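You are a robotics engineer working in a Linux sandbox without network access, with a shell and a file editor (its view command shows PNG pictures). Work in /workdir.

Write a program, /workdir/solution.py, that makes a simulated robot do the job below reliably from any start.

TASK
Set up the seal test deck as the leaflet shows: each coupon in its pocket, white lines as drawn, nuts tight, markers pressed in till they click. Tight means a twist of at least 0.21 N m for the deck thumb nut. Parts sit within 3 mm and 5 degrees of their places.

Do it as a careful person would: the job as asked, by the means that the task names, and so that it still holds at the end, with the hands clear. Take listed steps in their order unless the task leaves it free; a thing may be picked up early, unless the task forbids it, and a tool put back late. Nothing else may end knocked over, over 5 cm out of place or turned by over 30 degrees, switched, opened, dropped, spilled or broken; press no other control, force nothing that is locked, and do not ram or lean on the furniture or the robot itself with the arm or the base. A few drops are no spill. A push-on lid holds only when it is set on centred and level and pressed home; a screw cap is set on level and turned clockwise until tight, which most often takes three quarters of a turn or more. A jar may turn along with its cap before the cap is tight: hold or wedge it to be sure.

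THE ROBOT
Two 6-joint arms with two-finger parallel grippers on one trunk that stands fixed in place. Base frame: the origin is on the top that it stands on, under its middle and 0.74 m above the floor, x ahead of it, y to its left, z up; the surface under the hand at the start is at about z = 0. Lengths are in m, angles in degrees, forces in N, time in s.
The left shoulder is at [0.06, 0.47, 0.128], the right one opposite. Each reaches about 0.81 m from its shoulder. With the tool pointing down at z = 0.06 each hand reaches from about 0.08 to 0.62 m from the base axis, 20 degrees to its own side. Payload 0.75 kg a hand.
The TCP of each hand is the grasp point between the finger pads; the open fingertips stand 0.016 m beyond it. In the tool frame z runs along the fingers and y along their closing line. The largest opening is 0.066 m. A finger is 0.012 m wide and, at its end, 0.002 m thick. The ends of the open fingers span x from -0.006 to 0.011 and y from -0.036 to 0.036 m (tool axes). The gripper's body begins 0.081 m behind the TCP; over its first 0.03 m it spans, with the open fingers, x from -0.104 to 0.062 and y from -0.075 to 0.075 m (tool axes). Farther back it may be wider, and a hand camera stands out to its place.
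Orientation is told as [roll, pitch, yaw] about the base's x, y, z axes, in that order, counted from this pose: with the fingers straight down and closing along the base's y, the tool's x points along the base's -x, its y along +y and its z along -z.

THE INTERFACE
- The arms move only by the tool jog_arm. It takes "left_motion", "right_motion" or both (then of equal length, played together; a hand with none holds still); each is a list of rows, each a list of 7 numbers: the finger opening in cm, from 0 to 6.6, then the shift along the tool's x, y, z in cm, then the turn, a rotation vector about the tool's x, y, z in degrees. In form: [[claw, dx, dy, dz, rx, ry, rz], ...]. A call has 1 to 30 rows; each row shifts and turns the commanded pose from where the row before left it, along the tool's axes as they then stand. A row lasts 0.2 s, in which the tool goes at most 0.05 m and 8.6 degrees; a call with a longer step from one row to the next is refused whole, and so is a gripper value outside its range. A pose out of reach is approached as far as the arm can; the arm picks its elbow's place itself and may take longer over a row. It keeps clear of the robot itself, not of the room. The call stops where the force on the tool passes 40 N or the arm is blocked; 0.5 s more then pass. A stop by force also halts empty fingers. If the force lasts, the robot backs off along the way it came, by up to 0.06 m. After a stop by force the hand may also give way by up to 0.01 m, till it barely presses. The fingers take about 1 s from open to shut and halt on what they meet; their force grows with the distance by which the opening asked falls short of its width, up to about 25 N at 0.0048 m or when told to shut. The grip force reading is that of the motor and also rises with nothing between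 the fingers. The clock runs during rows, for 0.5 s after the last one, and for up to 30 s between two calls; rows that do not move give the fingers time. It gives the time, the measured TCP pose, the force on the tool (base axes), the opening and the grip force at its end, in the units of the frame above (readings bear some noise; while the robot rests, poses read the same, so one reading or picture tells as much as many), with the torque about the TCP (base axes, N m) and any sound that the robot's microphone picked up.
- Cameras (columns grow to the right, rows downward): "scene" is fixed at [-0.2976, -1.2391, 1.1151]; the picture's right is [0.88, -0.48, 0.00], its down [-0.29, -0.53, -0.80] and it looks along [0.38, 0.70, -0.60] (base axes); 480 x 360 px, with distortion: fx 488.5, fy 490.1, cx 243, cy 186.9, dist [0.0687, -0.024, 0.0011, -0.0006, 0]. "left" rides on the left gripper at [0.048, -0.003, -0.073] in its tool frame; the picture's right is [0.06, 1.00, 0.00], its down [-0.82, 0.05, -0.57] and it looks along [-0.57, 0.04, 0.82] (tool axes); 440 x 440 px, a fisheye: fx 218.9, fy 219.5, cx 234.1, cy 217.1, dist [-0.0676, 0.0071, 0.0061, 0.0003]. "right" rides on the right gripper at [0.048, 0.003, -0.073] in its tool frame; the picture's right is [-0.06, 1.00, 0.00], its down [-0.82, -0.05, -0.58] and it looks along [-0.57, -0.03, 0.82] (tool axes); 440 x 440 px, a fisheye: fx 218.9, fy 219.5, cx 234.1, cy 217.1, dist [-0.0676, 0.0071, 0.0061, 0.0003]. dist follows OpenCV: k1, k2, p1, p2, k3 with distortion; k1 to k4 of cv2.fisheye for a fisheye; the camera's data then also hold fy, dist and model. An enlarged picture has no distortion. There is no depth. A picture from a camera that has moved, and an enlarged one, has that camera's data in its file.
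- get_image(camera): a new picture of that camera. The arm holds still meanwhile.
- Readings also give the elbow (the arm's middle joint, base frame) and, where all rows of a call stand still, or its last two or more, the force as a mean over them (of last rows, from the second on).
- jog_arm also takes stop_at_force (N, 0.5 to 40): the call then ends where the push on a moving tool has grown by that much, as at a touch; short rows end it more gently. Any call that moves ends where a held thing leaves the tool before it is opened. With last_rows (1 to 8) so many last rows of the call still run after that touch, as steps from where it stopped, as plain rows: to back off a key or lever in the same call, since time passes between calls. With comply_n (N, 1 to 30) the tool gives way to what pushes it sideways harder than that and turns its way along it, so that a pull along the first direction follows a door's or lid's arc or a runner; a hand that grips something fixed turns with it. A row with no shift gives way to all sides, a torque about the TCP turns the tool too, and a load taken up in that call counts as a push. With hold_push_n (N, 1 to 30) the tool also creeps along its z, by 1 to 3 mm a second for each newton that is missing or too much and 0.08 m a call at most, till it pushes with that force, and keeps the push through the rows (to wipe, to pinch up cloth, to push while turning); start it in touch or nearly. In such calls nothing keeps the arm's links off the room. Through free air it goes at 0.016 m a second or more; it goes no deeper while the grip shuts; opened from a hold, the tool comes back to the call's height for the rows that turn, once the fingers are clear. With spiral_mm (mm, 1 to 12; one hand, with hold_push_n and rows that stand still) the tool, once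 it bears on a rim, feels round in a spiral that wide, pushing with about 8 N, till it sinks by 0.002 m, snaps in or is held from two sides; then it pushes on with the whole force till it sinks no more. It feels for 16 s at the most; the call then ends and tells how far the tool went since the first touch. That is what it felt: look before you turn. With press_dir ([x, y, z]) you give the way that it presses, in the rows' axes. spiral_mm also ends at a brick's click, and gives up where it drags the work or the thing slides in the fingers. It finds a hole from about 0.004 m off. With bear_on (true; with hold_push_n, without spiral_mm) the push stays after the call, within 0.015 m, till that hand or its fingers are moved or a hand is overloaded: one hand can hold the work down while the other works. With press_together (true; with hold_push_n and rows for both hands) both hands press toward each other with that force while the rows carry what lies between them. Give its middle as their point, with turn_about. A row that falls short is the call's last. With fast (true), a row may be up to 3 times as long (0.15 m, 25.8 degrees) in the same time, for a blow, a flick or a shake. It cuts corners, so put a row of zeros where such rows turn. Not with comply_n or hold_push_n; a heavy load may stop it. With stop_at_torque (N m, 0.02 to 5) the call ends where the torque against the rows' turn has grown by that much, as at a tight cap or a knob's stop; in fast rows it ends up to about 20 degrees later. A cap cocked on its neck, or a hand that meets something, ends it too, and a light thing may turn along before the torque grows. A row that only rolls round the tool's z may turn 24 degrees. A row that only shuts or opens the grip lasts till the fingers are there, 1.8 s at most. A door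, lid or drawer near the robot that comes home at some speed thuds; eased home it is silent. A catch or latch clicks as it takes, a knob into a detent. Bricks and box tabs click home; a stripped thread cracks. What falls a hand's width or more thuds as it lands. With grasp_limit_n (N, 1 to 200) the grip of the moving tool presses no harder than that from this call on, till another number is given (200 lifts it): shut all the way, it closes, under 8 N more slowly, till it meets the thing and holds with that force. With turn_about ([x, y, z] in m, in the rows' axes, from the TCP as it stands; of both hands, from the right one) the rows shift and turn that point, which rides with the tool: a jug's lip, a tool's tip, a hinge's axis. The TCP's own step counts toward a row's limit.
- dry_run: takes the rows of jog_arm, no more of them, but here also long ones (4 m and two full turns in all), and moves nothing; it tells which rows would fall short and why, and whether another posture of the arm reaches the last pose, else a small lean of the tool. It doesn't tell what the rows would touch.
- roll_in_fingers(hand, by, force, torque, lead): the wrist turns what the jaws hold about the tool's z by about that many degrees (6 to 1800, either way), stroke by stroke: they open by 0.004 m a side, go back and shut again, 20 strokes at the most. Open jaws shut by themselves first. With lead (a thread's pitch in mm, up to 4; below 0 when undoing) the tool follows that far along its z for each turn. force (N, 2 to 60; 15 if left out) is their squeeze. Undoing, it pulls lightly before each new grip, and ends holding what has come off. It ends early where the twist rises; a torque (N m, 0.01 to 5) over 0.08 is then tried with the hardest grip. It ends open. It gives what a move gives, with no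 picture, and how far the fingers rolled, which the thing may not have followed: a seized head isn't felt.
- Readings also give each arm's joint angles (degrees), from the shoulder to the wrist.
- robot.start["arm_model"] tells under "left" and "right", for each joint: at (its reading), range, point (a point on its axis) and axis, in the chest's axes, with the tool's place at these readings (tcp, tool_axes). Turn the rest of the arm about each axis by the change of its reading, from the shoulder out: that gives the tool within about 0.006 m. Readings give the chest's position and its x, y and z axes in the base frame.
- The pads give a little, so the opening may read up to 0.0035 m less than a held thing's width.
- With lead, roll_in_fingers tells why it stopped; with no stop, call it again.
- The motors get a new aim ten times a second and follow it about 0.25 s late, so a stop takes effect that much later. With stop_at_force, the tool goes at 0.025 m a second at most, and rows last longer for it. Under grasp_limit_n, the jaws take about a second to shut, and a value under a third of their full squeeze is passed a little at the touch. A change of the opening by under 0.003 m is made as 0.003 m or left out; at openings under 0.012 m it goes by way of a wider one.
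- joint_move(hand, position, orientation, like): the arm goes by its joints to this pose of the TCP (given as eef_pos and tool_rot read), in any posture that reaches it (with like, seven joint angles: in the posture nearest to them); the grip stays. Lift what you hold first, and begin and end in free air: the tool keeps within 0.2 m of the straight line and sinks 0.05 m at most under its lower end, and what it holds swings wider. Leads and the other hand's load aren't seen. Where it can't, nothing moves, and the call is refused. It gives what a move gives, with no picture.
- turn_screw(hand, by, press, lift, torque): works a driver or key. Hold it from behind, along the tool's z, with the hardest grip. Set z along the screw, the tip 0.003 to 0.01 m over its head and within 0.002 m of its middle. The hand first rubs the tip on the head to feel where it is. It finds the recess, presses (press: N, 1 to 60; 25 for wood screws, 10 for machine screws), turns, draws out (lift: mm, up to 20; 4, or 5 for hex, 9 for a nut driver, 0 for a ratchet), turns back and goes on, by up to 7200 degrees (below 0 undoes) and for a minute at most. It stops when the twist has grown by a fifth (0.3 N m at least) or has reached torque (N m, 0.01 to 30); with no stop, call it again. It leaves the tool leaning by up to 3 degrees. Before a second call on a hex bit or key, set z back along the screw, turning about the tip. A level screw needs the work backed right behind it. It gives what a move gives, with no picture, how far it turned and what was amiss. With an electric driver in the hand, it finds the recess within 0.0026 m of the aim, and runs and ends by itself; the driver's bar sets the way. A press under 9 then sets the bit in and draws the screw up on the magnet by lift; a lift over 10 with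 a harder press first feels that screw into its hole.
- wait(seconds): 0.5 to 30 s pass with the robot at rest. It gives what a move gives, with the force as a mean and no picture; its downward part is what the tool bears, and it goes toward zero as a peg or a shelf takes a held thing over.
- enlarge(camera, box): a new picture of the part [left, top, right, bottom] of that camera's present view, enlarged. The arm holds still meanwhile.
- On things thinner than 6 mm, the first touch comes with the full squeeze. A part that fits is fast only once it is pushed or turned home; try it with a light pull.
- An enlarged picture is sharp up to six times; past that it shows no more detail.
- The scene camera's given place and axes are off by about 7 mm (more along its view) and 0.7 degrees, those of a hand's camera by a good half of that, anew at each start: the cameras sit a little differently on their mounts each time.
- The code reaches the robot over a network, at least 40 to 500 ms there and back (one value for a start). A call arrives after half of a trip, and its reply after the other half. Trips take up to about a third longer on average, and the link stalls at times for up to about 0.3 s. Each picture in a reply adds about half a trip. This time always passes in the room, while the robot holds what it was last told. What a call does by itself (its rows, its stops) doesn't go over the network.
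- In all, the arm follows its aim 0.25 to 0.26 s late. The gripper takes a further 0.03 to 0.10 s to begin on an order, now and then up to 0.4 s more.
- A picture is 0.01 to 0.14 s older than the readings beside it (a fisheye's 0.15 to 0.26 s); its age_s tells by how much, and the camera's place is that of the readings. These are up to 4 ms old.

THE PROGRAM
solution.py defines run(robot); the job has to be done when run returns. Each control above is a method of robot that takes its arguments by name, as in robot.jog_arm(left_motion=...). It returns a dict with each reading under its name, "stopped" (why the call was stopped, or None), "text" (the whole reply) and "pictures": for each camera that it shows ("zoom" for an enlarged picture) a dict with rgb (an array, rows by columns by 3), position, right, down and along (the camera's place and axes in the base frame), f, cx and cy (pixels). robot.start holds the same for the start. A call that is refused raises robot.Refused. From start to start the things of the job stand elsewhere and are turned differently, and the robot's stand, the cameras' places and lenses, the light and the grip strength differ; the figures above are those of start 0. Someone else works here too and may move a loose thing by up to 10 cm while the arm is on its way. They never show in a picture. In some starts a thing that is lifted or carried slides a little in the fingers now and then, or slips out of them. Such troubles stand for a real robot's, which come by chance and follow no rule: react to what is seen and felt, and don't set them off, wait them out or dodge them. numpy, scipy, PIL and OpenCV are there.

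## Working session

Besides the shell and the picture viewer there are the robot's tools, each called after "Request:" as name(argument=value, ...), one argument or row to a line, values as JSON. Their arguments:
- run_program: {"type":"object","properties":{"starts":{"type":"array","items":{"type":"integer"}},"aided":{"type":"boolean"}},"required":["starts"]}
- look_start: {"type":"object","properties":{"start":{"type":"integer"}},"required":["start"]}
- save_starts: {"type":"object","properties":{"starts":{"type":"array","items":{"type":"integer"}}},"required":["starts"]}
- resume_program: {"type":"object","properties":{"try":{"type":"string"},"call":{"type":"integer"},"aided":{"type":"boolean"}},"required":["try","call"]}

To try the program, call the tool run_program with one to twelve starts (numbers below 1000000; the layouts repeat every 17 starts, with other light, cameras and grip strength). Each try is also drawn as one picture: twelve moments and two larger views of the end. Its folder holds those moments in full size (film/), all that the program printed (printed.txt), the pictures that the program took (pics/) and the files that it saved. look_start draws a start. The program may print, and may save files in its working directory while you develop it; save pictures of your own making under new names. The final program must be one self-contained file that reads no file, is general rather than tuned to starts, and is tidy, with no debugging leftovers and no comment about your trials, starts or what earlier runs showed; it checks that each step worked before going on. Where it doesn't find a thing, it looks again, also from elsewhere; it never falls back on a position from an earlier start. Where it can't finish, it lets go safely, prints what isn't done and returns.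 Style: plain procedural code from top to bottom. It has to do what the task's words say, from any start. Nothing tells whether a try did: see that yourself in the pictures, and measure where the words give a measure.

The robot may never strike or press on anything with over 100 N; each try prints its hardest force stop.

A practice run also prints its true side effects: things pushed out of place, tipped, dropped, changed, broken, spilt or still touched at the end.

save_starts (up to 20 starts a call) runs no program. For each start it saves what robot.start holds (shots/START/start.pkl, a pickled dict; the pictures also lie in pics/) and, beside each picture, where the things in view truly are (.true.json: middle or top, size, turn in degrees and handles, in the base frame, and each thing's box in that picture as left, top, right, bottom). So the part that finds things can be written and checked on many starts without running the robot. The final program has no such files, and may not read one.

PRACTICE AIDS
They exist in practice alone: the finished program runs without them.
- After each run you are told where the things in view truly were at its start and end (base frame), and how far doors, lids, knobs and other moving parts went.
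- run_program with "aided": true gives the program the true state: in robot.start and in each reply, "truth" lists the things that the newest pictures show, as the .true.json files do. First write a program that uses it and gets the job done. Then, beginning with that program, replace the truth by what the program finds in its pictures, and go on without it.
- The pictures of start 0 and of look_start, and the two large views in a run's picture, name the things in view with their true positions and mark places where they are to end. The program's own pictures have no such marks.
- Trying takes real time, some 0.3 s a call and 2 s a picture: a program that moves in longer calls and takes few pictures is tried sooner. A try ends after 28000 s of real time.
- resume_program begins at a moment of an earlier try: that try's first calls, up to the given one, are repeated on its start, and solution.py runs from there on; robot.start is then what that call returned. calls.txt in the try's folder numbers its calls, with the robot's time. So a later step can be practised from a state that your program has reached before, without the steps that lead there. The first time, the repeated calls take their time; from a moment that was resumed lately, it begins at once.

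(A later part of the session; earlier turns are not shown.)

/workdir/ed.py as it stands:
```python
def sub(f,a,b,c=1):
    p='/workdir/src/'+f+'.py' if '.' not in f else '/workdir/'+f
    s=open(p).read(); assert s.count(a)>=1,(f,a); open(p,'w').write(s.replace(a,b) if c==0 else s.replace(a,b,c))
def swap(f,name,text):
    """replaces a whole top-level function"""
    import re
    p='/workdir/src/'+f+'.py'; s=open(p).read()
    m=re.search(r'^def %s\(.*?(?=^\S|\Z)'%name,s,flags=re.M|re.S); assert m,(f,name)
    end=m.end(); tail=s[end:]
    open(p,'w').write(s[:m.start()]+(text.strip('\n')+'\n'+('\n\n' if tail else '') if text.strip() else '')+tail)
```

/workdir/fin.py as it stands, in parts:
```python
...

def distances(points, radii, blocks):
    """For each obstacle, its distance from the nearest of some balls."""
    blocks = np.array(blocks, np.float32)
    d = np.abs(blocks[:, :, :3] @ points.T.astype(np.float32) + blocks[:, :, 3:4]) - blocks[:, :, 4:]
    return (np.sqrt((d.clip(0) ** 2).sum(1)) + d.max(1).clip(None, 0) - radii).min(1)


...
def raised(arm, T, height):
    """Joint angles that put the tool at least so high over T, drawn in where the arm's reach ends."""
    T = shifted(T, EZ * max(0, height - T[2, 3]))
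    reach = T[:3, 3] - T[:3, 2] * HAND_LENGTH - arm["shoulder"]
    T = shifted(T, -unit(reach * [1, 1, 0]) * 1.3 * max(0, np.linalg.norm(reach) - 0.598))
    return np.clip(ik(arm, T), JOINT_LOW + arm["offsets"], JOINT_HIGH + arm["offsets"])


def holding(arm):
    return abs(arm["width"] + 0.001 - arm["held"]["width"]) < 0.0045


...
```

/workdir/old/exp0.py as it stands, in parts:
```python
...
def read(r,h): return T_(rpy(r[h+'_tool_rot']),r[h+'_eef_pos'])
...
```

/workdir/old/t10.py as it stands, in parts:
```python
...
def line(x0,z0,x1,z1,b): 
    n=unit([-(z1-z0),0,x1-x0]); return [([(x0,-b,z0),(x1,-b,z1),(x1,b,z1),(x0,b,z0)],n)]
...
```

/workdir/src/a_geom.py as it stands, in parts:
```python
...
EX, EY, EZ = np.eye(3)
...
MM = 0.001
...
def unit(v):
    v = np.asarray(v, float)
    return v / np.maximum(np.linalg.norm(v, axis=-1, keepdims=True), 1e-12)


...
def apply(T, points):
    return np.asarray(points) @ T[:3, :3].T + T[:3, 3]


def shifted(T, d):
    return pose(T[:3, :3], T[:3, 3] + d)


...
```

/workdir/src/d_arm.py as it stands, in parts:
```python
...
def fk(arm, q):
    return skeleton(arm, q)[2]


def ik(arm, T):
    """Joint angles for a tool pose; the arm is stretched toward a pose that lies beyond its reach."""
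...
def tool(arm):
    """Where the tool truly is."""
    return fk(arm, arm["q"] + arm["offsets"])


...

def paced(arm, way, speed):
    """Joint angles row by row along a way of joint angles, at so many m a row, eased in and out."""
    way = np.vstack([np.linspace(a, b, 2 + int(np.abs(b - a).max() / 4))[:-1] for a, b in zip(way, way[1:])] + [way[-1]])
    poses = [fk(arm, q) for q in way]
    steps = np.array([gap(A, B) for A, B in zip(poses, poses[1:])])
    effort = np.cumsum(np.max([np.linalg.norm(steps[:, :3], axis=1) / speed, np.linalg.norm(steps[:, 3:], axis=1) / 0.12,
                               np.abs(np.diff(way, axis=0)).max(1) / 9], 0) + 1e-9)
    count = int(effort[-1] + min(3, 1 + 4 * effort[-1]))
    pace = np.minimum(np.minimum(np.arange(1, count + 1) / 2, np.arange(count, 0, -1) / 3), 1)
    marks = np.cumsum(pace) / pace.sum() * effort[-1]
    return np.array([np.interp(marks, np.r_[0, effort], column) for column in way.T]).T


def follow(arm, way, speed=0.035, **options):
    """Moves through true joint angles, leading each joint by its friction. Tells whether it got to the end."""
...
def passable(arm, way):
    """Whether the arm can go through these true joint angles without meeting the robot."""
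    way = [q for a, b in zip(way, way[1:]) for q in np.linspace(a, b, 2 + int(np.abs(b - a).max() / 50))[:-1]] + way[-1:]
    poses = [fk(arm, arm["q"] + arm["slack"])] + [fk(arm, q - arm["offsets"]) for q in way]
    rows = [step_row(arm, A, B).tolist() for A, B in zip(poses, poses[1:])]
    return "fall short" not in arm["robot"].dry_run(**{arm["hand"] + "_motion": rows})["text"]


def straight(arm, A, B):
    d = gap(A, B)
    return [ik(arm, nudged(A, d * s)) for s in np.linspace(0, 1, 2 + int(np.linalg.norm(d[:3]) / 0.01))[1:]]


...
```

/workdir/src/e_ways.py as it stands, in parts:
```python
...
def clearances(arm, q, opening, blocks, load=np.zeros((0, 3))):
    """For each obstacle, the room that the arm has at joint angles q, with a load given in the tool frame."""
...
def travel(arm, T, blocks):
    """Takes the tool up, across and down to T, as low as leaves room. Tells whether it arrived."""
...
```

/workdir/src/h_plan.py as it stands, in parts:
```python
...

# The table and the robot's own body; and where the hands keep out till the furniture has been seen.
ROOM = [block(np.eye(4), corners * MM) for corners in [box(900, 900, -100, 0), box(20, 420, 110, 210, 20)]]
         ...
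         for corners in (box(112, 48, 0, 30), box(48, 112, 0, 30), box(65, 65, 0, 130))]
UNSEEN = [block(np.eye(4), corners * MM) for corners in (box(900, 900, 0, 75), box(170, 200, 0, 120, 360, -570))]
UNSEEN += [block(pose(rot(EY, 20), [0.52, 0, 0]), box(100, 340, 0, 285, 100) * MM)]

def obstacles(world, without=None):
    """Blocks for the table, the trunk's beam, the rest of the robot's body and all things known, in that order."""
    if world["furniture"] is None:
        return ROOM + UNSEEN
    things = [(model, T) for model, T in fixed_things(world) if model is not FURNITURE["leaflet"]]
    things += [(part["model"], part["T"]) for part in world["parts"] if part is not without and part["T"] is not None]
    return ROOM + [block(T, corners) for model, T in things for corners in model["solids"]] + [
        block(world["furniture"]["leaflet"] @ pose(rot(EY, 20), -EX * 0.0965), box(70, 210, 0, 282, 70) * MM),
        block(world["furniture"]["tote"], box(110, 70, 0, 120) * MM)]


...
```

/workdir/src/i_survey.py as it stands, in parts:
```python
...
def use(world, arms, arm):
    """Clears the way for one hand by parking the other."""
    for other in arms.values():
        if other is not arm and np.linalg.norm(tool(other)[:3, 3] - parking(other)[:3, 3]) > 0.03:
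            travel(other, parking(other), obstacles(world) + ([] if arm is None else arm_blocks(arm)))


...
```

```bash
cd /workdir && export OMP_NUM_THREADS=1 OPENBLAS_NUM_THREADS=1 && cat > t14.py <<'E'
from dev import *
from m_main import *
import e_ways
cases=pickle.load(open('carry.pkl','rb'))
got=[]
def fake(arm,way,speed=0.03,**k): got.append(way); return True
e_ways.follow=fake
H=[]
for run,call,w,arm,T in cases:
    got.clear(); blocks=obstacles(w); t0=time.time(); e_ways.travel(arm,T,blocks); dt=time.time()-t0; way=got[0]
    way=np.vstack([np.linspace(a,b,2+int(np.abs(b-a).max()/2)) for a,b in zip(way,way[1:])])
    P=np.array([fk(arm,q)[:3,3] for q in way])
    load=apply(arm['held']['in_tool'],arm['held']['model']['edges'][::12,:3])
    mid=(np.linalg.norm(P[:,:2]-P[0,:2],axis=1)>0.03)&(np.linalg.norm(P[:,:2]-P[-1,:2],axis=1)>0.03)
    if mid.any():
        c=np.array([clearances(arm,q,arm['width'],blocks,load) for q in way[mid]])
        H.append((P[:,2].max(),c[:,0].min(),c[:,1:14].min(),c[:,14:].min(),dt,P[mid,0].min(),np.linalg.norm(np.diff(P,axis=0),axis=1).sum()))
        if len(sys.argv)>1 and P[:,2].max()>0.19: print(run,call,arm['hand'][0],arm['held']['part']['name'],np.round(H[-1],3),np.round(P[0]/MM),np.round(P[-1]/MM))
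H=np.array(H); print(len(H))
for k,n in enumerate('top table body things dt minx length'.split()): print(n,np.percentile(H[:,k],[0,5,25,50,75,90,95,100]).round(3))
E
python3 t14.py; cat src/k_fit.py
```

```text
281
top [0.078 0.099 0.116 0.132 0.194 0.286 0.294 0.311]
table [0.037 0.063 0.078 0.09  0.134 0.218 0.257 0.269]
body [-0.005  0.007  0.081  0.136  0.165  0.177  0.184  0.205]
things [0.005 0.027 0.031 0.039 0.047 0.184 0.194 0.211]
dt [0.01  0.012 0.018 0.029 0.042 0.055 0.063 0.142]
minx [0.102 0.184 0.24  0.353 0.384 0.407 0.432 0.476]
length [0.18  0.24  0.334 0.458 0.6   0.688 0.739 1.092]
from j_move import *
# ---------------------------------------------------------------- fitting the parts to the deck

# A stud's pitch, the height over its seat at which a nut meets the thread, and the twist (N m) that is tight.
PITCH, THREAD, TIGHT = 0.00125, 0.0077, 0.21


def lifted(arm, T, height):
    """The tool pose that has the held part so high over pose T."""
    return T @ pose(p=EZ * height) @ inv(arm["held"]["in_tool"])


def height_over(arm, T):
    return (load_pose(arm)[:3, 3] - T[:3, 3]) @ T[:3, 2]


def where(arm, T, word=""):  #DEV
    d = gap(T, load_pose(arm))  #DEV
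    log("  at", word, np.round(d[:3] / MM, 1), np.round(np.degrees(d[3:]), 1), arm["force"], arm["width"])  #DEV


def hole_pictures(world, viewer, arm, goal):
    """One hand's pictures of the held marker over its hole, and the deck's pose as they show it there, or None."""
    marker, hole = arm["held"]["model"], apply(world["deck"] @ goal, box(5, 5, 7, 7) * MM)
    wide = look(viewer)
    close = enlarge(viewer, wide, np.vstack([apply(load_pose(arm), marker["hull"]), hole]), 0.005)
    pics = [wide] if close is None else [close, wide]
    deck = measure_deck(world, viewer, pics)
    if deck is not None:
        deck = fit(HOLES, deck, pics[:1], (5, 3, 1.5), belief(1.5, 0.02), [(marker, load_pose(arm))])[0]
    return pics, deck


def measure_marker(world, arms, arm, goal):
    """Measures the held marker and the deck, also from the side, as one camera can't judge the pin's distance.
    Tells whether the marker shows, and gives the deck's pose or None."""
    other = arms[HANDS[arm["hand"] == "left"]]
    T = side_pose(arm, other, apply(world["deck"] @ goal, EZ * 0.011), obstacles(world))
    aside = T is not None and travel(other, T, obstacles(world) + arm_blocks(arm))
    pics, deck = hole_pictures(world, arm, arm, goal)
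    more, from_there = hole_pictures(world, other, arm, goal) if aside and deck is not None else ([], None)
    if from_there is not None:
        pics += [dict(pic, T=deck @ inv(from_there) @ pic["T"]) for pic in more]
    return measure_hold(arm, pics, (10, 7, 5, 3, 2)), deck


def line_up(world, arms, arm, goal, height):
    """Brings the held part over its pose on the deck, going by pictures of both. Gives that pose, or None."""
    model, deck = arm["held"]["model"], world["deck"]
    for _ in range(4):
        T, cost = best_hold(world, arm, deck @ goal)
        log("line up", arm["held"]["part"]["name"], round(cost, 1))  #DEV
        if cost == np.inf or not travel(arm, lifted(arm, T, height), obstacles(world)) or not holding(arm):
            return None
        if model["kind"] == "marker":
            shown, deck = measure_marker(world, arms, arm, goal)
        else:
            pics = own_pictures(arm)
            shown, deck = measure_hold(arm, pics), measure_deck(world, arm, pics)
        if not shown:
            return None
        if deck is not None:
            T = nearest_variant(model, deck @ goal, load_pose(arm))
            if np.abs(apply(load_pose(arm), model["hull"]) - apply(T, model["hull"] + EZ * height)).max() < 0.012:
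                return T
        use(world, arms, arm)
        if deck is None and not seek_deck(world, arm):
            return None
        deck = world["deck"] if deck is None else deck
    return None


def lower(arm, T, start, end):
    """Lines the held part up closely at one height over pose T, and lowers it straight to another."""
    glide(arm, lifted(arm, T, start), 0.01)
    settle(arm, lifted(arm, T, start), 0.9, 6, 0.3)
    where(arm, T, "over")  #DEV
    glide(arm, lifted(arm, T, end), 0.004)
    where(arm, T, "down")  #DEV
    return height_over(arm, T)


def sink(arm, T, height, newtons):
    """Presses the held part lightly, then feels round for the way in, while it stands higher than this.
    Tells whether it is in."""
    for options in ({}, dict(spiral_mm=3)):
        if height_over(arm, T) > height and holding(arm):
            press(arm, newtons, 8, **options)
            where(arm, T, "spiral" if options else "pushed")  #DEV
    if arm["force"][2] > 5:
        press(arm, 3, 4)
        where(arm, T, "eased")  #DEV
    return height_over(arm, T) < height + 0.0007 and holding(arm)


def insert_coupon(arm, T):
    lower(arm, T, 0.0115, 0.0045)
    return sink(arm, T, 0.0022, 7)


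def insert_bar(arm, T):
    lower(arm, T, 0.036, 0.027)
    if lower(arm, T, 0.0245, 0.014) < 0.0165:
        glide(arm, lifted(arm, T, -0.002), 0.004)
    return sink(arm, T, 0.0025, 8)


def insert_nut(arm, T):
    lower(arm, T, 0.0145, 0.006)
    return sink(arm, T, THREAD + 0.0012, 6)


def insert_marker(arm, T):
    """Sets the marker's pin into the hole, presses harder and harder till it clicks, and eases off."""
    arm["clicked"] = False
    lower(arm, T, 0.0105, 0.002)
    if arm["clicked"] or sink(arm, T, 0.0045, 8):
        for newtons in (12, 16, 20, 24, 28):
            if holding(arm) and not arm["clicked"]:
                press(arm, newtons, 6)
                where(arm, T, "press %d" % newtons)  #DEV
        press(arm, 3, 8)
        where(arm, T, "eased")  #DEV
    return arm["clicked"]


# How each kind of part is put in, and the height at which it is lined up.
INSERTS = dict(coupon=(insert_coupon, 0.028), bar=(insert_bar, 0.046), nut=(insert_nut, 0.03), marker=(insert_marker, 0.02))


def insert(world, arms, arm, goal):
    """Sets the held part into its pocket or hole, or onto its studs. Gives its pose there, or None."""
    put_in, hover = INSERTS[arm["held"]["model"]["kind"]]
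    for _ in range(3):
        T = line_up(world, arms, arm, goal, hover)
        if T is None or put_in(arm, T):
            return T
        glide(arm, lifted(arm, T, hover), 0.01)
    return None


def roll(arm, wrist, **options):
    """Rolls the tool round its z till the last joint has this angle; clockwise raises it. Tells whether it was stopped."""
    count = int(abs(wrist - arm["q"][5]) / 24) + 1
    stopped = jog(arm, [[100 * arm["opening"], 0, 0, 0, 0, 0, (wrist - arm["q"][5]) / count]] * count, **options)["stopped"]
    if stopped:
        arm["slack"] = np.zeros(6)
    return bool(stopped)


def twists(arm, count):
    """Rolls on clockwise in small steps, and gives the torque against each."""
    rows = [[100 * arm["opening"], 0, 0, 0, 0, 0, 3]] + still(arm, 2)
    return np.array([jog(arm, rows)[arm["hand"] + "_moment"][2] for _ in range(count)])


def regrip(arm, T, height, wrist, aside=0.0):
    """Opens round the nut, rolls the wrist back and grips again, so far aside of the tool's axis. Tells whether it holds."""
    set_fingers(arm, 0.042)
    roll(arm, wrist)
    T = nearest_variant(arm["held"]["model"], T, load_pose(arm))
    settle(arm, lifted(arm, T, height) @ pose(p=-EX * aside), 1.3, 5, 0.4)
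    set_fingers(arm, 0)
    where(arm, T, "regrip")  #DEV
    return holding(arm)


def tighten(arm, T, height):
    """Turns the nut till the fingers slip, several times over, as it gives a little more each time.
    Gives the greatest twist, less the wrist's own friction."""
    set_fingers(arm, 0.042)
    roll(arm, -40)
    friction, best = twists(arm, 7)[2:].mean(), 0
    for done in range(1, 9):
        if not regrip(arm, T, height, -20, 0.002):
            break
        felt = twists(arm, 12)
        log("twist", round(friction, 3), felt.tolist(), arm["width"])  #DEV
        best = max(best, np.convolve(felt, np.ones(3) / 3).max() - friction)
        if best < 0.09 or not holding(arm) or done >= 4 and best > 1.4 * TIGHT:
            break
    return best


def screw_down(arm, T):
    """Runs the held nut down its stud stroke by stroke and tightens it. Tells whether it took the twist, on the bar."""
    height = THREAD
    for _ in range(12):
        first = arm["q"][5]
        stiff = roll(arm, 140, stop_at_torque=0.1)
        height = max(0, height - PITCH * (arm["q"][5] - first) / 360)
        where(arm, T, "rolled %.0f h %.1f" % (arm["q"][5] - first, height / MM))  #DEV
        twist = tighten(arm, T, height) if stiff else 0
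        if twist > 0.09:
            return twist > TIGHT
        if not regrip(arm, T, height, -140):
            break
    return False


def seat_of(world, arm, part, goal):
    """Looks, twice if need be, whether a part has its pose on the deck. Gives that pose if so, else None.
    Along the line of sight a picture tells less, as it does of a round part's tilt."""
    model, left_at = part["model"], part["T"]
    for again in (False, True):
        if again:
            part["T"] = left_at
            turned = pose(rot(EZ, 25), left_at[:3, 3]) @ shifted(tool(arm), -left_at[:3, 3])
            travel(arm, over(arm, turned, 0.02), obstacles(world))
        pics = inspect(world, arm, part, False)
        deck = measure_deck(world, arm, pics)
        if part["T"] is not None and deck is not None:
            T = nearest_variant(model, deck @ goal, part["T"])
            miss, sight = middle(part) - apply(T, model["middle"]), unit(middle(part) - pics[-1]["T"][:3, 3])
            misses = [abs(miss @ sight), np.linalg.norm(np.cross(miss, sight)), turn_between(model, T, part["T"])]
            log("seated?", part["name"], np.round(miss / MM, 1), "along %.1f across %.1f turn %.1f" % (miss @ sight / MM, misses[1] / MM, misses[2]))  #DEV
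            if np.less(misses, (0.009, 0.0025, 5) if model["turns"] else (0.015, 0.006, 20)).all():
                return T
    return None


def fit_held(world, arms, arm, goal):
    """Fits the held part to the deck, or else sets it aside. Tells whether it is in its place:
    a marker shows that by its click, a nut by taking the twist, and other parts in pictures."""
    held = arm["held"]
    part, kind = held["part"], held["model"]["kind"]
    T = insert(world, arms, arm, goal)
    if T is None:
        use(world, arms, arm)
        set_aside(world, arm)
        return False
    save_state(world, arms, part["name"] + " in")  #DEV
    if kind != "nut":
        let_go(world, arm)
        return arm["clicked"] if kind == "marker" else seat_of(world, arm, part, goal) is not None
    for tries_left in (2, 1, 0):
        part["tight"] = screw_down(arm, T)
        let_go(world, arm)
        seat = T if part["tight"] else seat_of(world, arm, part, goal)
        if seat is None or part["tight"] or not tries_left:
            return seat is not None
        arm["held"], T = held, nearest_variant(held["model"], seat, T)
        travel(arm, lifted(arm, T, 0.03), obstacles(world))
        regrip(arm, T, 0.003, -140)
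```

```bash
cd /workdir && export OMP_NUM_THREADS=1 OPENBLAS_NUM_THREADS=1 && python3 - <<'E'
from ed import *
s=open('src/h_plan.py').read()
a=s.index("# The table and the robot's own body;"); b=s.index("def obstacles")
room=s[a:b]
open('src/h_plan.py','w').write(s[:a].rstrip('\n')+'\n\n\n'+s[b:])
room=room.replace("UNSEEN = [","BODY = slice(1, len(ROOM))\nUNSEEN = [",1)
sub('e_ways','def distances(',room+'def distances(')
swap('e_ways','travel','''
def crossing(arm, here, T, blocks):
    """Joint angles for the lowest way from over here to over T that leaves room; it may be bent round what is in between."""
    load = np.zeros((0, 3)) if arm["held"] is None else apply(arm["held"]["in_tool"], arm["held"]["model"]["edges"][::12, :3])

    def room(*angles):
        return np.min([clearances(arm, q, arm["width"], blocks, load) for q in angles], 0)

    wanted, ends = np.r_[0.055, np.full(len(blocks) - 1, 0.025)], room(ik(arm, here), ik(arm, T))
    if np.abs(ik(arm, here) - raised(arm, T, here[2, 3])).max() < 8 or np.linalg.norm((T - here)[:2, 3]) < 0.02:
        wanted[0] = 0.025
    for height in np.arange(min(here[2, 3], T[2, 3]), 0.3, 0.02):
        a, b = raised(arm, here, height), raised(arm, T, height)
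        least = np.minimum(wanted, ends - 0.002) if np.abs(b - a).max() < 8 else wanted.copy()
        least[BODY] = np.minimum(0.015, room(a, b)[BODY] - 0.002)
        for bend in np.array([0, -0.1, 0.1, -0.2, 0.2]) * np.linalg.norm((T - here)[:2, 3]):
            via = raised(arm, shifted(fk(arm, (a + b) / 2), EX * bend), height)
            if np.abs(via - (a + b) / 2).max() < 45 and all((room(q) > least).all() for q in stepped([a, via, b], 4)):
                return [a, via, b]
    return [a, b]


def travel(arm, T, blocks):
    """Takes the tool up, across and down to T. Tells whether it arrived."""
    for _ in range(3):
        here = tool(arm)
        across = crossing(arm, here, T, np.array(blocks))
        way = straight(arm, here, fk(arm, across[0])) + across[1:] + straight(arm, fk(arm, across[-1]), T)
        if follow(arm, way, 0.04 if arm["held"] is None else 0.03):
            return True
        if arm["held"] is not None and not holding(arm):
            break
        follow(arm, [raised(arm, shifted(tool(arm), 0.012 * unit(tool(arm)[:3, 3])), tool(arm)[2, 3] + 0.04)], 0.02)
    return False
''')
sub('d_arm','def paced(','''def stepped(way, degrees):
    """A way of joint angles, divided into steps of at most so many degrees."""
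    legs = [np.linspace(a, b, 2 + int(np.abs(b - a).max() / degrees))[:-1] for a, b in zip(way, way[1:])]
    return np.vstack(legs + [way[-1]])


def paced(''')
sub('d_arm','''    way = np.vstack([np.linspace(a, b, 2 + int(np.abs(b - a).max() / 4))[:-1] for a, b in zip(way, way[1:])] + [way[-1]])
''','''    way = stepped(way, 4)
''')
sub('d_arm','''    way = [q for a, b in zip(way, way[1:]) for q in np.linspace(a, b, 2 + int(np.abs(b - a).max() / 50))[:-1]] + way[-1:]
    poses = [fk(arm, arm["q"] + arm["slack"])] + [fk(arm, q - arm["offsets"]) for q in way]
''','''    poses = [fk(arm, arm["q"] + arm["slack"])] + [fk(arm, q - arm["offsets"]) for q in stepped(way, 50)]
''')
sub('e_ways','''    wanted, ends = np.r_[0.055, np.full(len(blocks) - 1, 0.025)], room(ik(arm, here), ik(arm, T))
    if np.abs(ik(arm, here) - raised(arm, T, here[2, 3])).max() < 8 or np.linalg.norm((T - here)[:2, 3]) < 0.02:
        wanted[0] = 0.025
''','''    span, ends = np.linalg.norm((T - here)[:2, 3]), room(ik(arm, here), ik(arm, T))
    wanted = np.r_[0.055 if span > 0.05 else 0.025, np.full(len(blocks) - 1, 0.025)]
''')
sub('e_ways','* np.linalg.norm((T - here)[:2, 3]):','* span:')
E
python3 t14.py v; grep -n "travel(" src/f_calib.py; sed -n 122,150p src/f_calib.py
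```

```text
42 78 l ramp [0.226 0.111 0.161 0.029 0.08  0.393 0.609] [618. 291.  56.] [438.  67.  68.]
42 141 l ramp [0.227 0.121 0.162 0.029 0.098 0.394 0.576] [547. 288.  56.] [438.  68.  66.]
43 663 l marker [0.225 0.19  0.2   0.026 0.14  0.432 0.456] [489. 286.  53.] [435. 138.  70.]
44 368 r bar [0.198 0.125 0.041 0.049 0.04  0.292 0.629] [ 267. -365.   81.] [388.  89. 113.]
44 430 l nut [0.22  0.183 0.189 0.03  0.112 0.416 0.575] [589. 459.  56.] [396. 230.  87.]
47 301 r bar [0.194 0.131 0.099 0.033 0.039 0.389 0.619] [ 381. -461.   90.] [376. -13. 115.]
48 301 l cone [0.299 0.151 0.115 0.005 0.083 0.318 0.935] [606. 282.  49.] [351. -96.  67.]
50 88 l ramp [0.206 0.151 0.177 0.028 0.093 0.442 0.561] [596. 305.  54.] [432.  82.  66.]
52 83 l ramp [0.245 0.219 0.187 0.04  0.081 0.454 0.627] [560. 353.  55.] [437. 126.  66.]
52 205 l flat [0.209 0.106 0.168 0.033 0.105 0.383 0.712] [632. 407.  53.] [367.  70.  67.]
55 360 l cone [0.19  0.157 0.134 0.026 0.059 0.349 0.631] [513. 261.  57.] [353. -84.  65.]
56 83 l ramp [0.203 0.14  0.161 0.025 0.101 0.399 0.586] [619. 314.  53.] [426.  72.  67.]
59 83 l ramp [0.227 0.111 0.161 0.025 0.07  0.393 0.611] [617. 290.  57.] [438.  67.  67.]
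60 877 l marker [0.242 0.202 0.203 0.031 0.149 0.455 0.49 ] [482. 288.  48.] [435. 139.  63.]
61 441 r bar [0.198 0.123 0.041 0.047 0.036 0.289 0.627] [ 266. -365.   80.] [388.  88. 113.]
61 485 l nut [0.213 0.181 0.19  0.029 0.088 0.425 0.577] [587. 459.  53.] [396. 231.  86.]
281
top [0.092 0.097 0.107 0.116 0.129 0.164 0.194 0.299]
table [0.055 0.063 0.074 0.08  0.09  0.099 0.131 0.219]
body [0.014 0.026 0.081 0.136 0.164 0.177 0.183 0.207]
things [0.005 0.026 0.029 0.035 0.042 0.047 0.05  0.058]
dt [0.016 0.019 0.032 0.059 0.088 0.112 0.131 0.234]
minx [0.109 0.209 0.236 0.354 0.384 0.404 0.429 0.461]
length [0.18  0.238 0.308 0.388 0.47  0.534 0.607 0.935]
132:        travel(arm, pose(tool_axes(arm["side"] * yaw, lean), np.multiply(place, [1, arm["side"], 1])), blocks)
147:        travel(arm, parking(arm), blocks)


def varied(views, attempt):
    """The views, from a little elsewhere at each new attempt."""
    return [(np.add(place, (0.03 * attempt, 0, 0.01 * attempt)), yaw + 15 * attempt, lean) for place, yaw, lean in views]


def tour(arm, views, blocks):
    """Yields a picture from each view; the views are given for the left hand and mirrored for the right one."""
    for place, yaw, lean in views:
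        travel(arm, pose(tool_axes(arm["side"] * yaw, lean), np.multiply(place, [1, arm["side"], 1])), blocks)
        yield look(arm)


def calibrate(arms, views, blocks):
    """Looks at the deck from many sides with each hand, and sets the arms' errors and the cameras' grey.
    Gives the deck's pose, or None, and the pictures."""
    sights, mounts, deck, pics = [], {}, None, {hand: [] for hand in HANDS}
    for hand, arm in arms.items():
        arm.update(offsets=np.zeros(6), mount=arm["given_mount"])
        tips = []
        for pic in tour(arm, views, blocks):
            pics[hand].append(pic)
            if len(pics[hand]) in (1, 4):
                tips.append(enlarge(arm, pic, apply(tool(arm), box(5, 40, -10, 16) * MM)))
        travel(arm, parking(arm), blocks)
        mounts[hand] = measure_mount(arm, pics[hand] + tips)
        for k, pic in enumerate(pics[hand]):
            pic["T"] = fk(arm, pic["q"] + arm["offsets"]) @ arm["mount"]
```

```bash
cd /workdir && export OMP_NUM_THREADS=1 OPENBLAS_NUM_THREADS=1 && python3 - <<'E'
from ed import *
sub('e_ways','[0, -0.1, 0.1, -0.2, 0.2]','[0, -0.1, 0.1, -0.2, 0.2, -0.35]')
E
python3 t14.py; ls runs | tail -12; ls runs/027_start61 runs/027_start61/film; cat an9.py; cat src/x_try.py
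```

```text
281
top [0.092 0.096 0.107 0.115 0.127 0.155 0.19  0.299]
table [0.055 0.062 0.072 0.078 0.088 0.097 0.12  0.199]
body [0.014 0.026 0.081 0.135 0.163 0.177 0.183 0.208]
things [0.005 0.025 0.029 0.034 0.041 0.047 0.05  0.058]
dt [0.017 0.021 0.035 0.065 0.102 0.131 0.149 0.265]
minx [0.109 0.208 0.236 0.333 0.38  0.4   0.423 0.461]
length [0.18  0.238 0.305 0.388 0.47  0.537 0.607 0.935]
025_start53
025_start54
026_start53
027_start55
027_start56
027_start57
027_start58
027_start59
027_start60
027_start61
027_start62
028_start0
runs/027_start61:
calls.txt
film
film.png
log.txt
pics
printed.txt
rec.pkl
solution.py

runs/027_start61/film:
00_0s.png
01_52s.png
02_141s.png
03_247s.png
04_393s.png
05_750s.png
06_934s.png
07_1277s.png
08_1572s.png
09_1934s.png
10_2644s.png
11_2801s.png
from dev import *
from m_main import *
import re,collections
R=[r for r in records('runs/028_start0') if r['kind']=='dry']
print(collections.Counter(re.sub(r'[\d.]+(, [\d.]+)*','N',r['text'])[:110] for r in R).most_common(6))
S=[]
for r in R:
    arm=dict(shoulder=np.array([0.06,0.47*(1 if r['hand']=='left' else -1),0.128]))
    m=re.search(r'\(row (\d+): ([^;]*); short by ([\d.]+)',r['text'])
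    if m and 'body' not in m.group(2): continue
    rows=re.search(r'fall short: row (\d+)',r['text'])
    k=int(rows.group(1)) if rows else 99
    if k<9: continue
    for i in ([23] if k==99 else [k-1,k]):
        e,w,T=skeleton(arm,r['way'][i]); S.append((i==k,1 if r['hand']=='left' else -1,e,w,T,r['opening']))
pickle.dump(S,open('dryT.pkl','wb'))
print(len(S),sum(s[0] for s in S)); print([r['text'] for r in R if 'body' in r['text']][:2])
im=np.full((900,700,3),255,np.uint8)
def px(p): return (int(150+p[0]*1800),int(700-p[1]*1800))
for bad,side,e,w,T,o in S: cv2.circle(im,px(T[:3,3]*[1,side,1]),3,(0,0,255) if bad else (0,160,0),-1)
for r in (0.05,0.08,0.118): cv2.circle(im,px([0,0]),int(r*1800),(0,0,0),1)
cv2.imwrite('v/a.png',im)
def run(robot):
    robot = Spy(robot)
    arms = {hand: new_arm(robot, hand) for hand in HANDS}
    rng = np.random.default_rng(3)
    for arm in arms.values():
        travel(arm, parking(arm), ROOM + UNSEEN)
    for h, arm in arms.items():
        for k in range(450):
            while True:
                a, r = np.radians(rng.uniform(-70, 90)) * arm["side"], rng.uniform(0.05, 0.16)
                p = [r * np.cos(a), r * np.sin(a), rng.uniform(0.012, 0.05)]
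                if k % 3 == 0:
                    p = [rng.uniform(0.0, 0.1), rng.uniform(0.1, 0.36) * arm["side"], rng.uniform(0.012, 0.04)]
                T = pose(tool_axes(rng.uniform(-180, 180), rng.uniform(-58, 58)), p)
                B = shifted(T, [0.16, 0, 0.03])
                out = unit([p[0], p[1], 0]) if k % 3 else EX
                if min(joint_room(arm, T), joint_room(arm, B)) > 4 and T[:3, 2] @ out < 0.1 and abs(ik(arm, T) - ik(arm, B)).max() < 70: break
            way = list(np.linspace(arm["q"], ik(arm, B), 8)) + [ik(arm, shifted(T, np.array([0.16, 0, 0.03]) * s)) for s in np.linspace(1, 0, 17)[1:]]
            poses = [fk(arm, x) for x in way]
            arm["opening"] = float(rng.choice([0.02, 0.04, 0.066]))
            try:
                r = robot.dry_run(**{h + "_motion": [[float(x) for x in step_row(arm, A, B)] for A, B in zip(poses, poses[1:])]})
                keep("dry", hand=h, way=np.array(way), text=r["text"], opening=arm["opening"])
            except robot.Refused as e: log("refused", e)
```

```bash
cd /workdir && python3 -c "
from PIL import Image
im=Image.open('runs/027_start61/film/11_2801s.png'); print(im.size)
im.resize((im.size[0]*2,im.size[1]*2),Image.LANCZOS).save('v/a.png')"
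```

```text
(640, 400)
```

View /workdir/v/a.png

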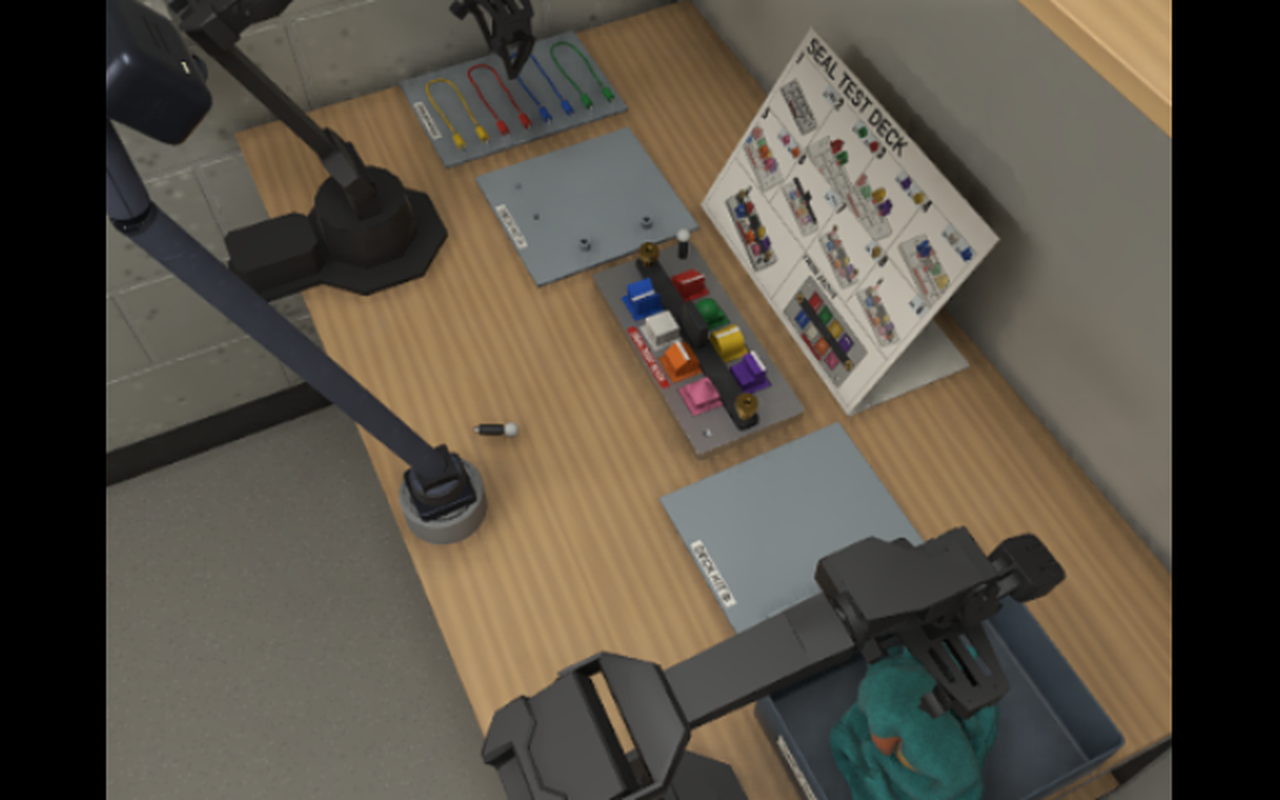

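```bash
cd /workdir && export OMP_NUM_THREADS=1 OPENBLAS_NUM_THREADS=1 && cat > an12.py <<'E'
from dev import *
from m_main import *
from scipy.optimize import minimize
S=pickle.load(open('dryT.pkl','rb'))
y=np.array([s[0] for s in S]); Ts=np.array([s[4] for s in S]); side=np.array([s[1] for s in S]); M=np.c_[np.ones(len(S)),side,np.ones(len(S))]
W=np.array([s[2] for s in S]); E=np.array([s[3] for s in S])
bad=np.nonzero(y)[0]
P=Ts[:,:3,3]*M; Z=Ts[:,:3,2]*M; X=Ts[:,:3,0]*M
near=np.abs(P[:,1])<0.2
print(len(bad))
import matplotlib; matplotlib.use('Agg'); import matplotlib.pyplot as plt
f,ax=plt.subplots(2,4,figsize=(20,11))
for k,s in enumerate((0,0.05,0.1,0.15)):
    Q=P-Z*s
    ax[0,k].scatter(Q[~y,0],Q[~y,1],c='g',s=4); c=ax[0,k].scatter(Q[y,0],Q[y,1],c=Q[y,2],s=12,cmap='jet'); ax[0,k].set_aspect(1); ax[0,k].set_title(str(s)); plt.colorbar(c); ax[0,k].grid()
    r=np.hypot(Q[:,0],Q[:,1]); ax[1,k].scatter(r[~y],Q[~y,2],c='g',s=4); ax[1,k].scatter(r[y],Q[y,2],c='r',s=6); ax[1,k].grid()
plt.tight_layout(); plt.savefig('v/a.png',dpi=70)
E
python3 an12.py
```

```text
617Traceback (most recent call last):
  File "/workdir/an12.py", line 11, in <module>
    import matplotlib; matplotlib.use('Agg'); import matplotlib.pyplot as plt
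    ^^^^^^^^^^^^^^^^^
ModuleNotFoundError: No module named 'matplotlib'
```

View /workdir/v/a.png

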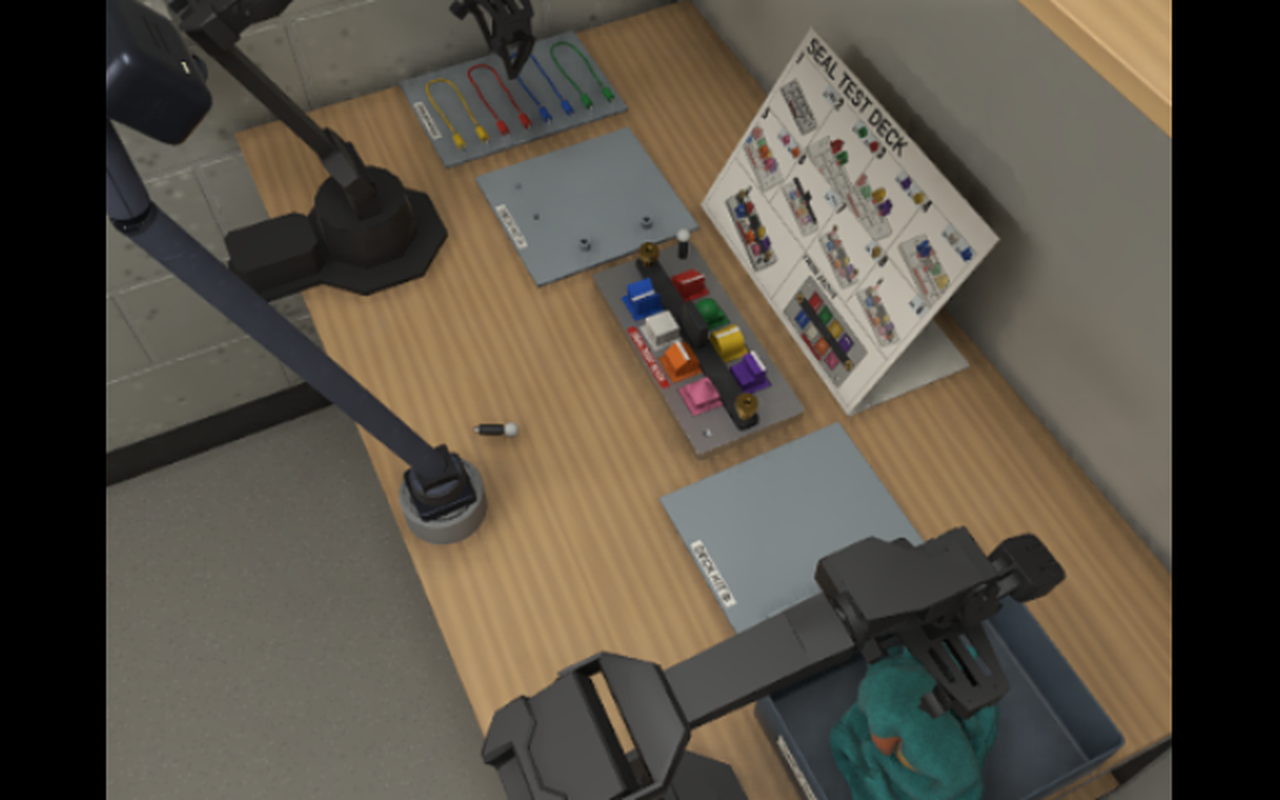

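```bash
cd /workdir && export OMP_NUM_THREADS=1 OPENBLAS_NUM_THREADS=1 && sed -i '/^import matplotlib/,$d' an12.py && cat >> an12.py <<'E'
rows=[]
for s in (0,0.05,0.1,0.15):
    Q=P-Z*s
    a=np.full((520,330,3),255,np.uint8); b=np.full((260,330,3),255,np.uint8)
    for g in np.arange(-0.2,0.5,0.05):
        cv2.line(a,(int(60+g*900),0),(int(60+g*900),520),(220,220,220)); cv2.line(a,(0,int(360-g*900)),(330,int(360-g*900)),(220,220,220))
        cv2.line(b,(int(g*900),0),(int(g*900),260),(220,220,220)); cv2.line(b,(0,int(250-g*900)),(330,int(250-g*900)),(220,220,220))
    cv2.circle(a,(60,360),3,(0,0,0),-1)
    for q in Q[y]:
        col=cv2.applyColorMap(np.uint8([[np.clip(q[2]/0.2,0,1)*255]]),cv2.COLORMAP_JET)[0,0].tolist()
        cv2.circle(a,(int(60+q[0]*900),int(360-q[1]*900)),2,col,-1)
        if abs(q[1])<0.15: cv2.circle(b,(int(np.hypot(q[0],q[1])*900),int(250-q[2]*900)),2,(0,0,255),-1)
    rows.append(np.vstack([a,b]))
cv2.imwrite('v/a.png',np.hstack(rows))
E
python3 an12.py
```

```text
617
```

View /workdir/v/a.png

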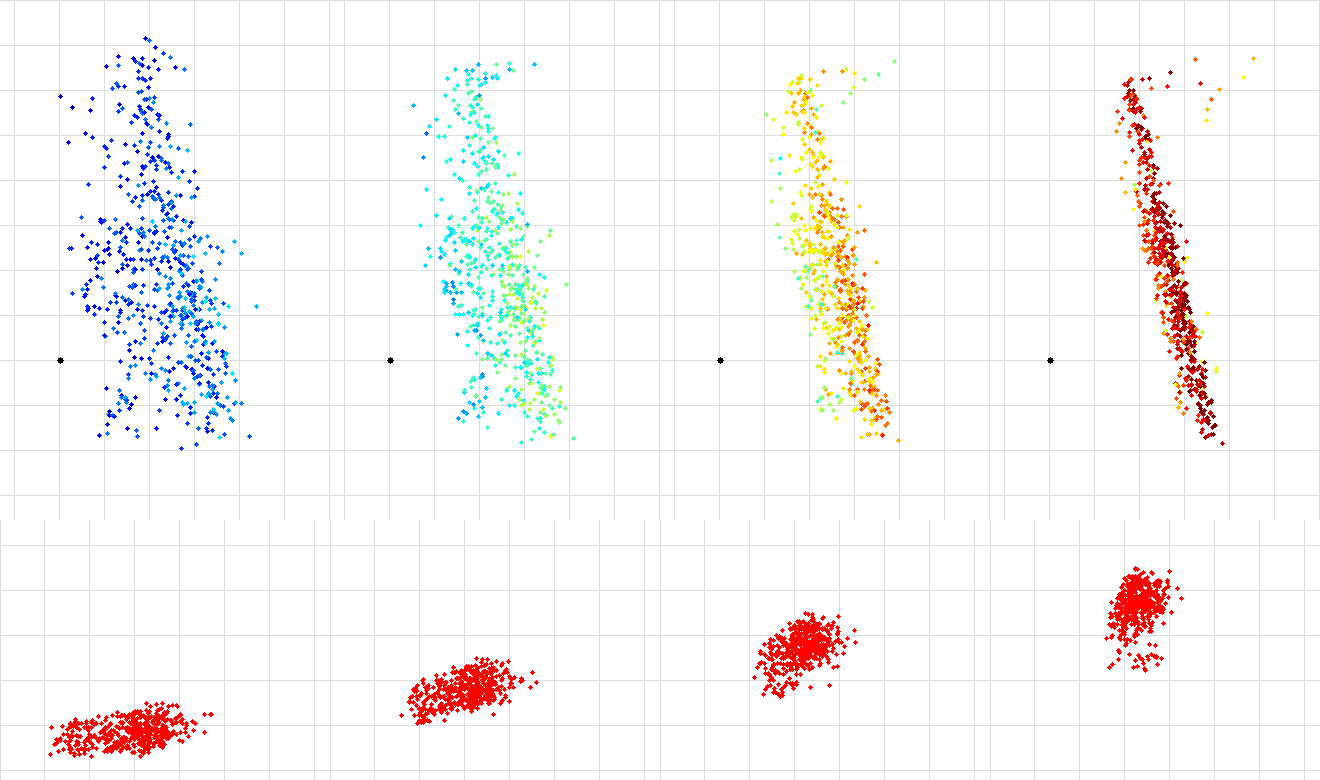

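```bash
cd /workdir && export OMP_NUM_THREADS=1 OPENBLAS_NUM_THREADS=1 && cat > an13.py <<'E'
from dev import *
from m_main import *
S=pickle.load(open('dryT.pkl','rb'))+[s[:5]+(0.066,) for s in pickle.load(open('dryS.pkl','rb'))]
new=np.arange(len(S))<1454
y=np.array([s[0] for s in S]); Ts=np.array([s[4] for s in S]); side=np.array([s[1] for s in S]); M=np.c_[np.ones(len(S)),side,np.ones(len(S))]
E=np.array([s[2] for s in S])*M; W=np.array([s[3] for s in S])*M; P=Ts[:,:3,3]*M
Q=np.array([ik(dict(shoulder=np.array([0.06,0.47*s[1],0.128])),s[4]) for s in S]); Q[:,0]*=side
print('q1 bad',np.percentile(Q[y&new,0],[0,1,5,25,50,75,90,95,99,100]).round(1))
print('q1 ok ',np.percentile(Q[~y&new,0],[0,1,5,25,50]).round(1))
print('old q1 bad',np.percentile(Q[y&~new,0],[0,1,5,25,50,75,90,95,99,100]).round(1))
print('old q1 ok ',np.percentile(Q[~y&~new,0],[0,1,5,25,50]).round(1))
rows=[]
for A,name in ((W,'wrist'),(E,'elbow')):
  for m in (new,~new):
    a=np.full((620,330,3),255,np.uint8)
    for g in np.arange(-0.3,0.5,0.05):
        cv2.line(a,(int(60+g*900),0),(int(60+g*900),620),(220,220,220)); cv2.line(a,(0,int(440-g*900)),(330,int(440-g*900)),(220,220,220))
    cv2.circle(a,(60,440),3,(0,0,0),-1)
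    for q in A[~y&m]: cv2.circle(a,(int(60+q[0]*900),int(440-q[1]*900)),1,(0,160,0),-1)
    for q in A[y&m]: cv2.circle(a,(int(60+q[0]*900),int(440-q[1]*900)),1,(0,0,255),-1)
    rows.append(a)
cv2.imwrite('v/a.png',np.hstack(rows))
E
python3 an13.py
```

```text
q1 bad [-81.3 -80.7 -79.5 -78.5 -78.1 -77.7 -77.4 -75.  -55.4 -33.5]
q1 ok  [-78.  -77.6 -77.3 -76.9 -76.4]
old q1 bad [-93.2 -91.  -88.6 -81.5 -61.8 -12.5  22.9  32.8  54.4  70.6]
old q1 ok  [-77.9 -76.7 -73.3 -59.6 -41.1]
```

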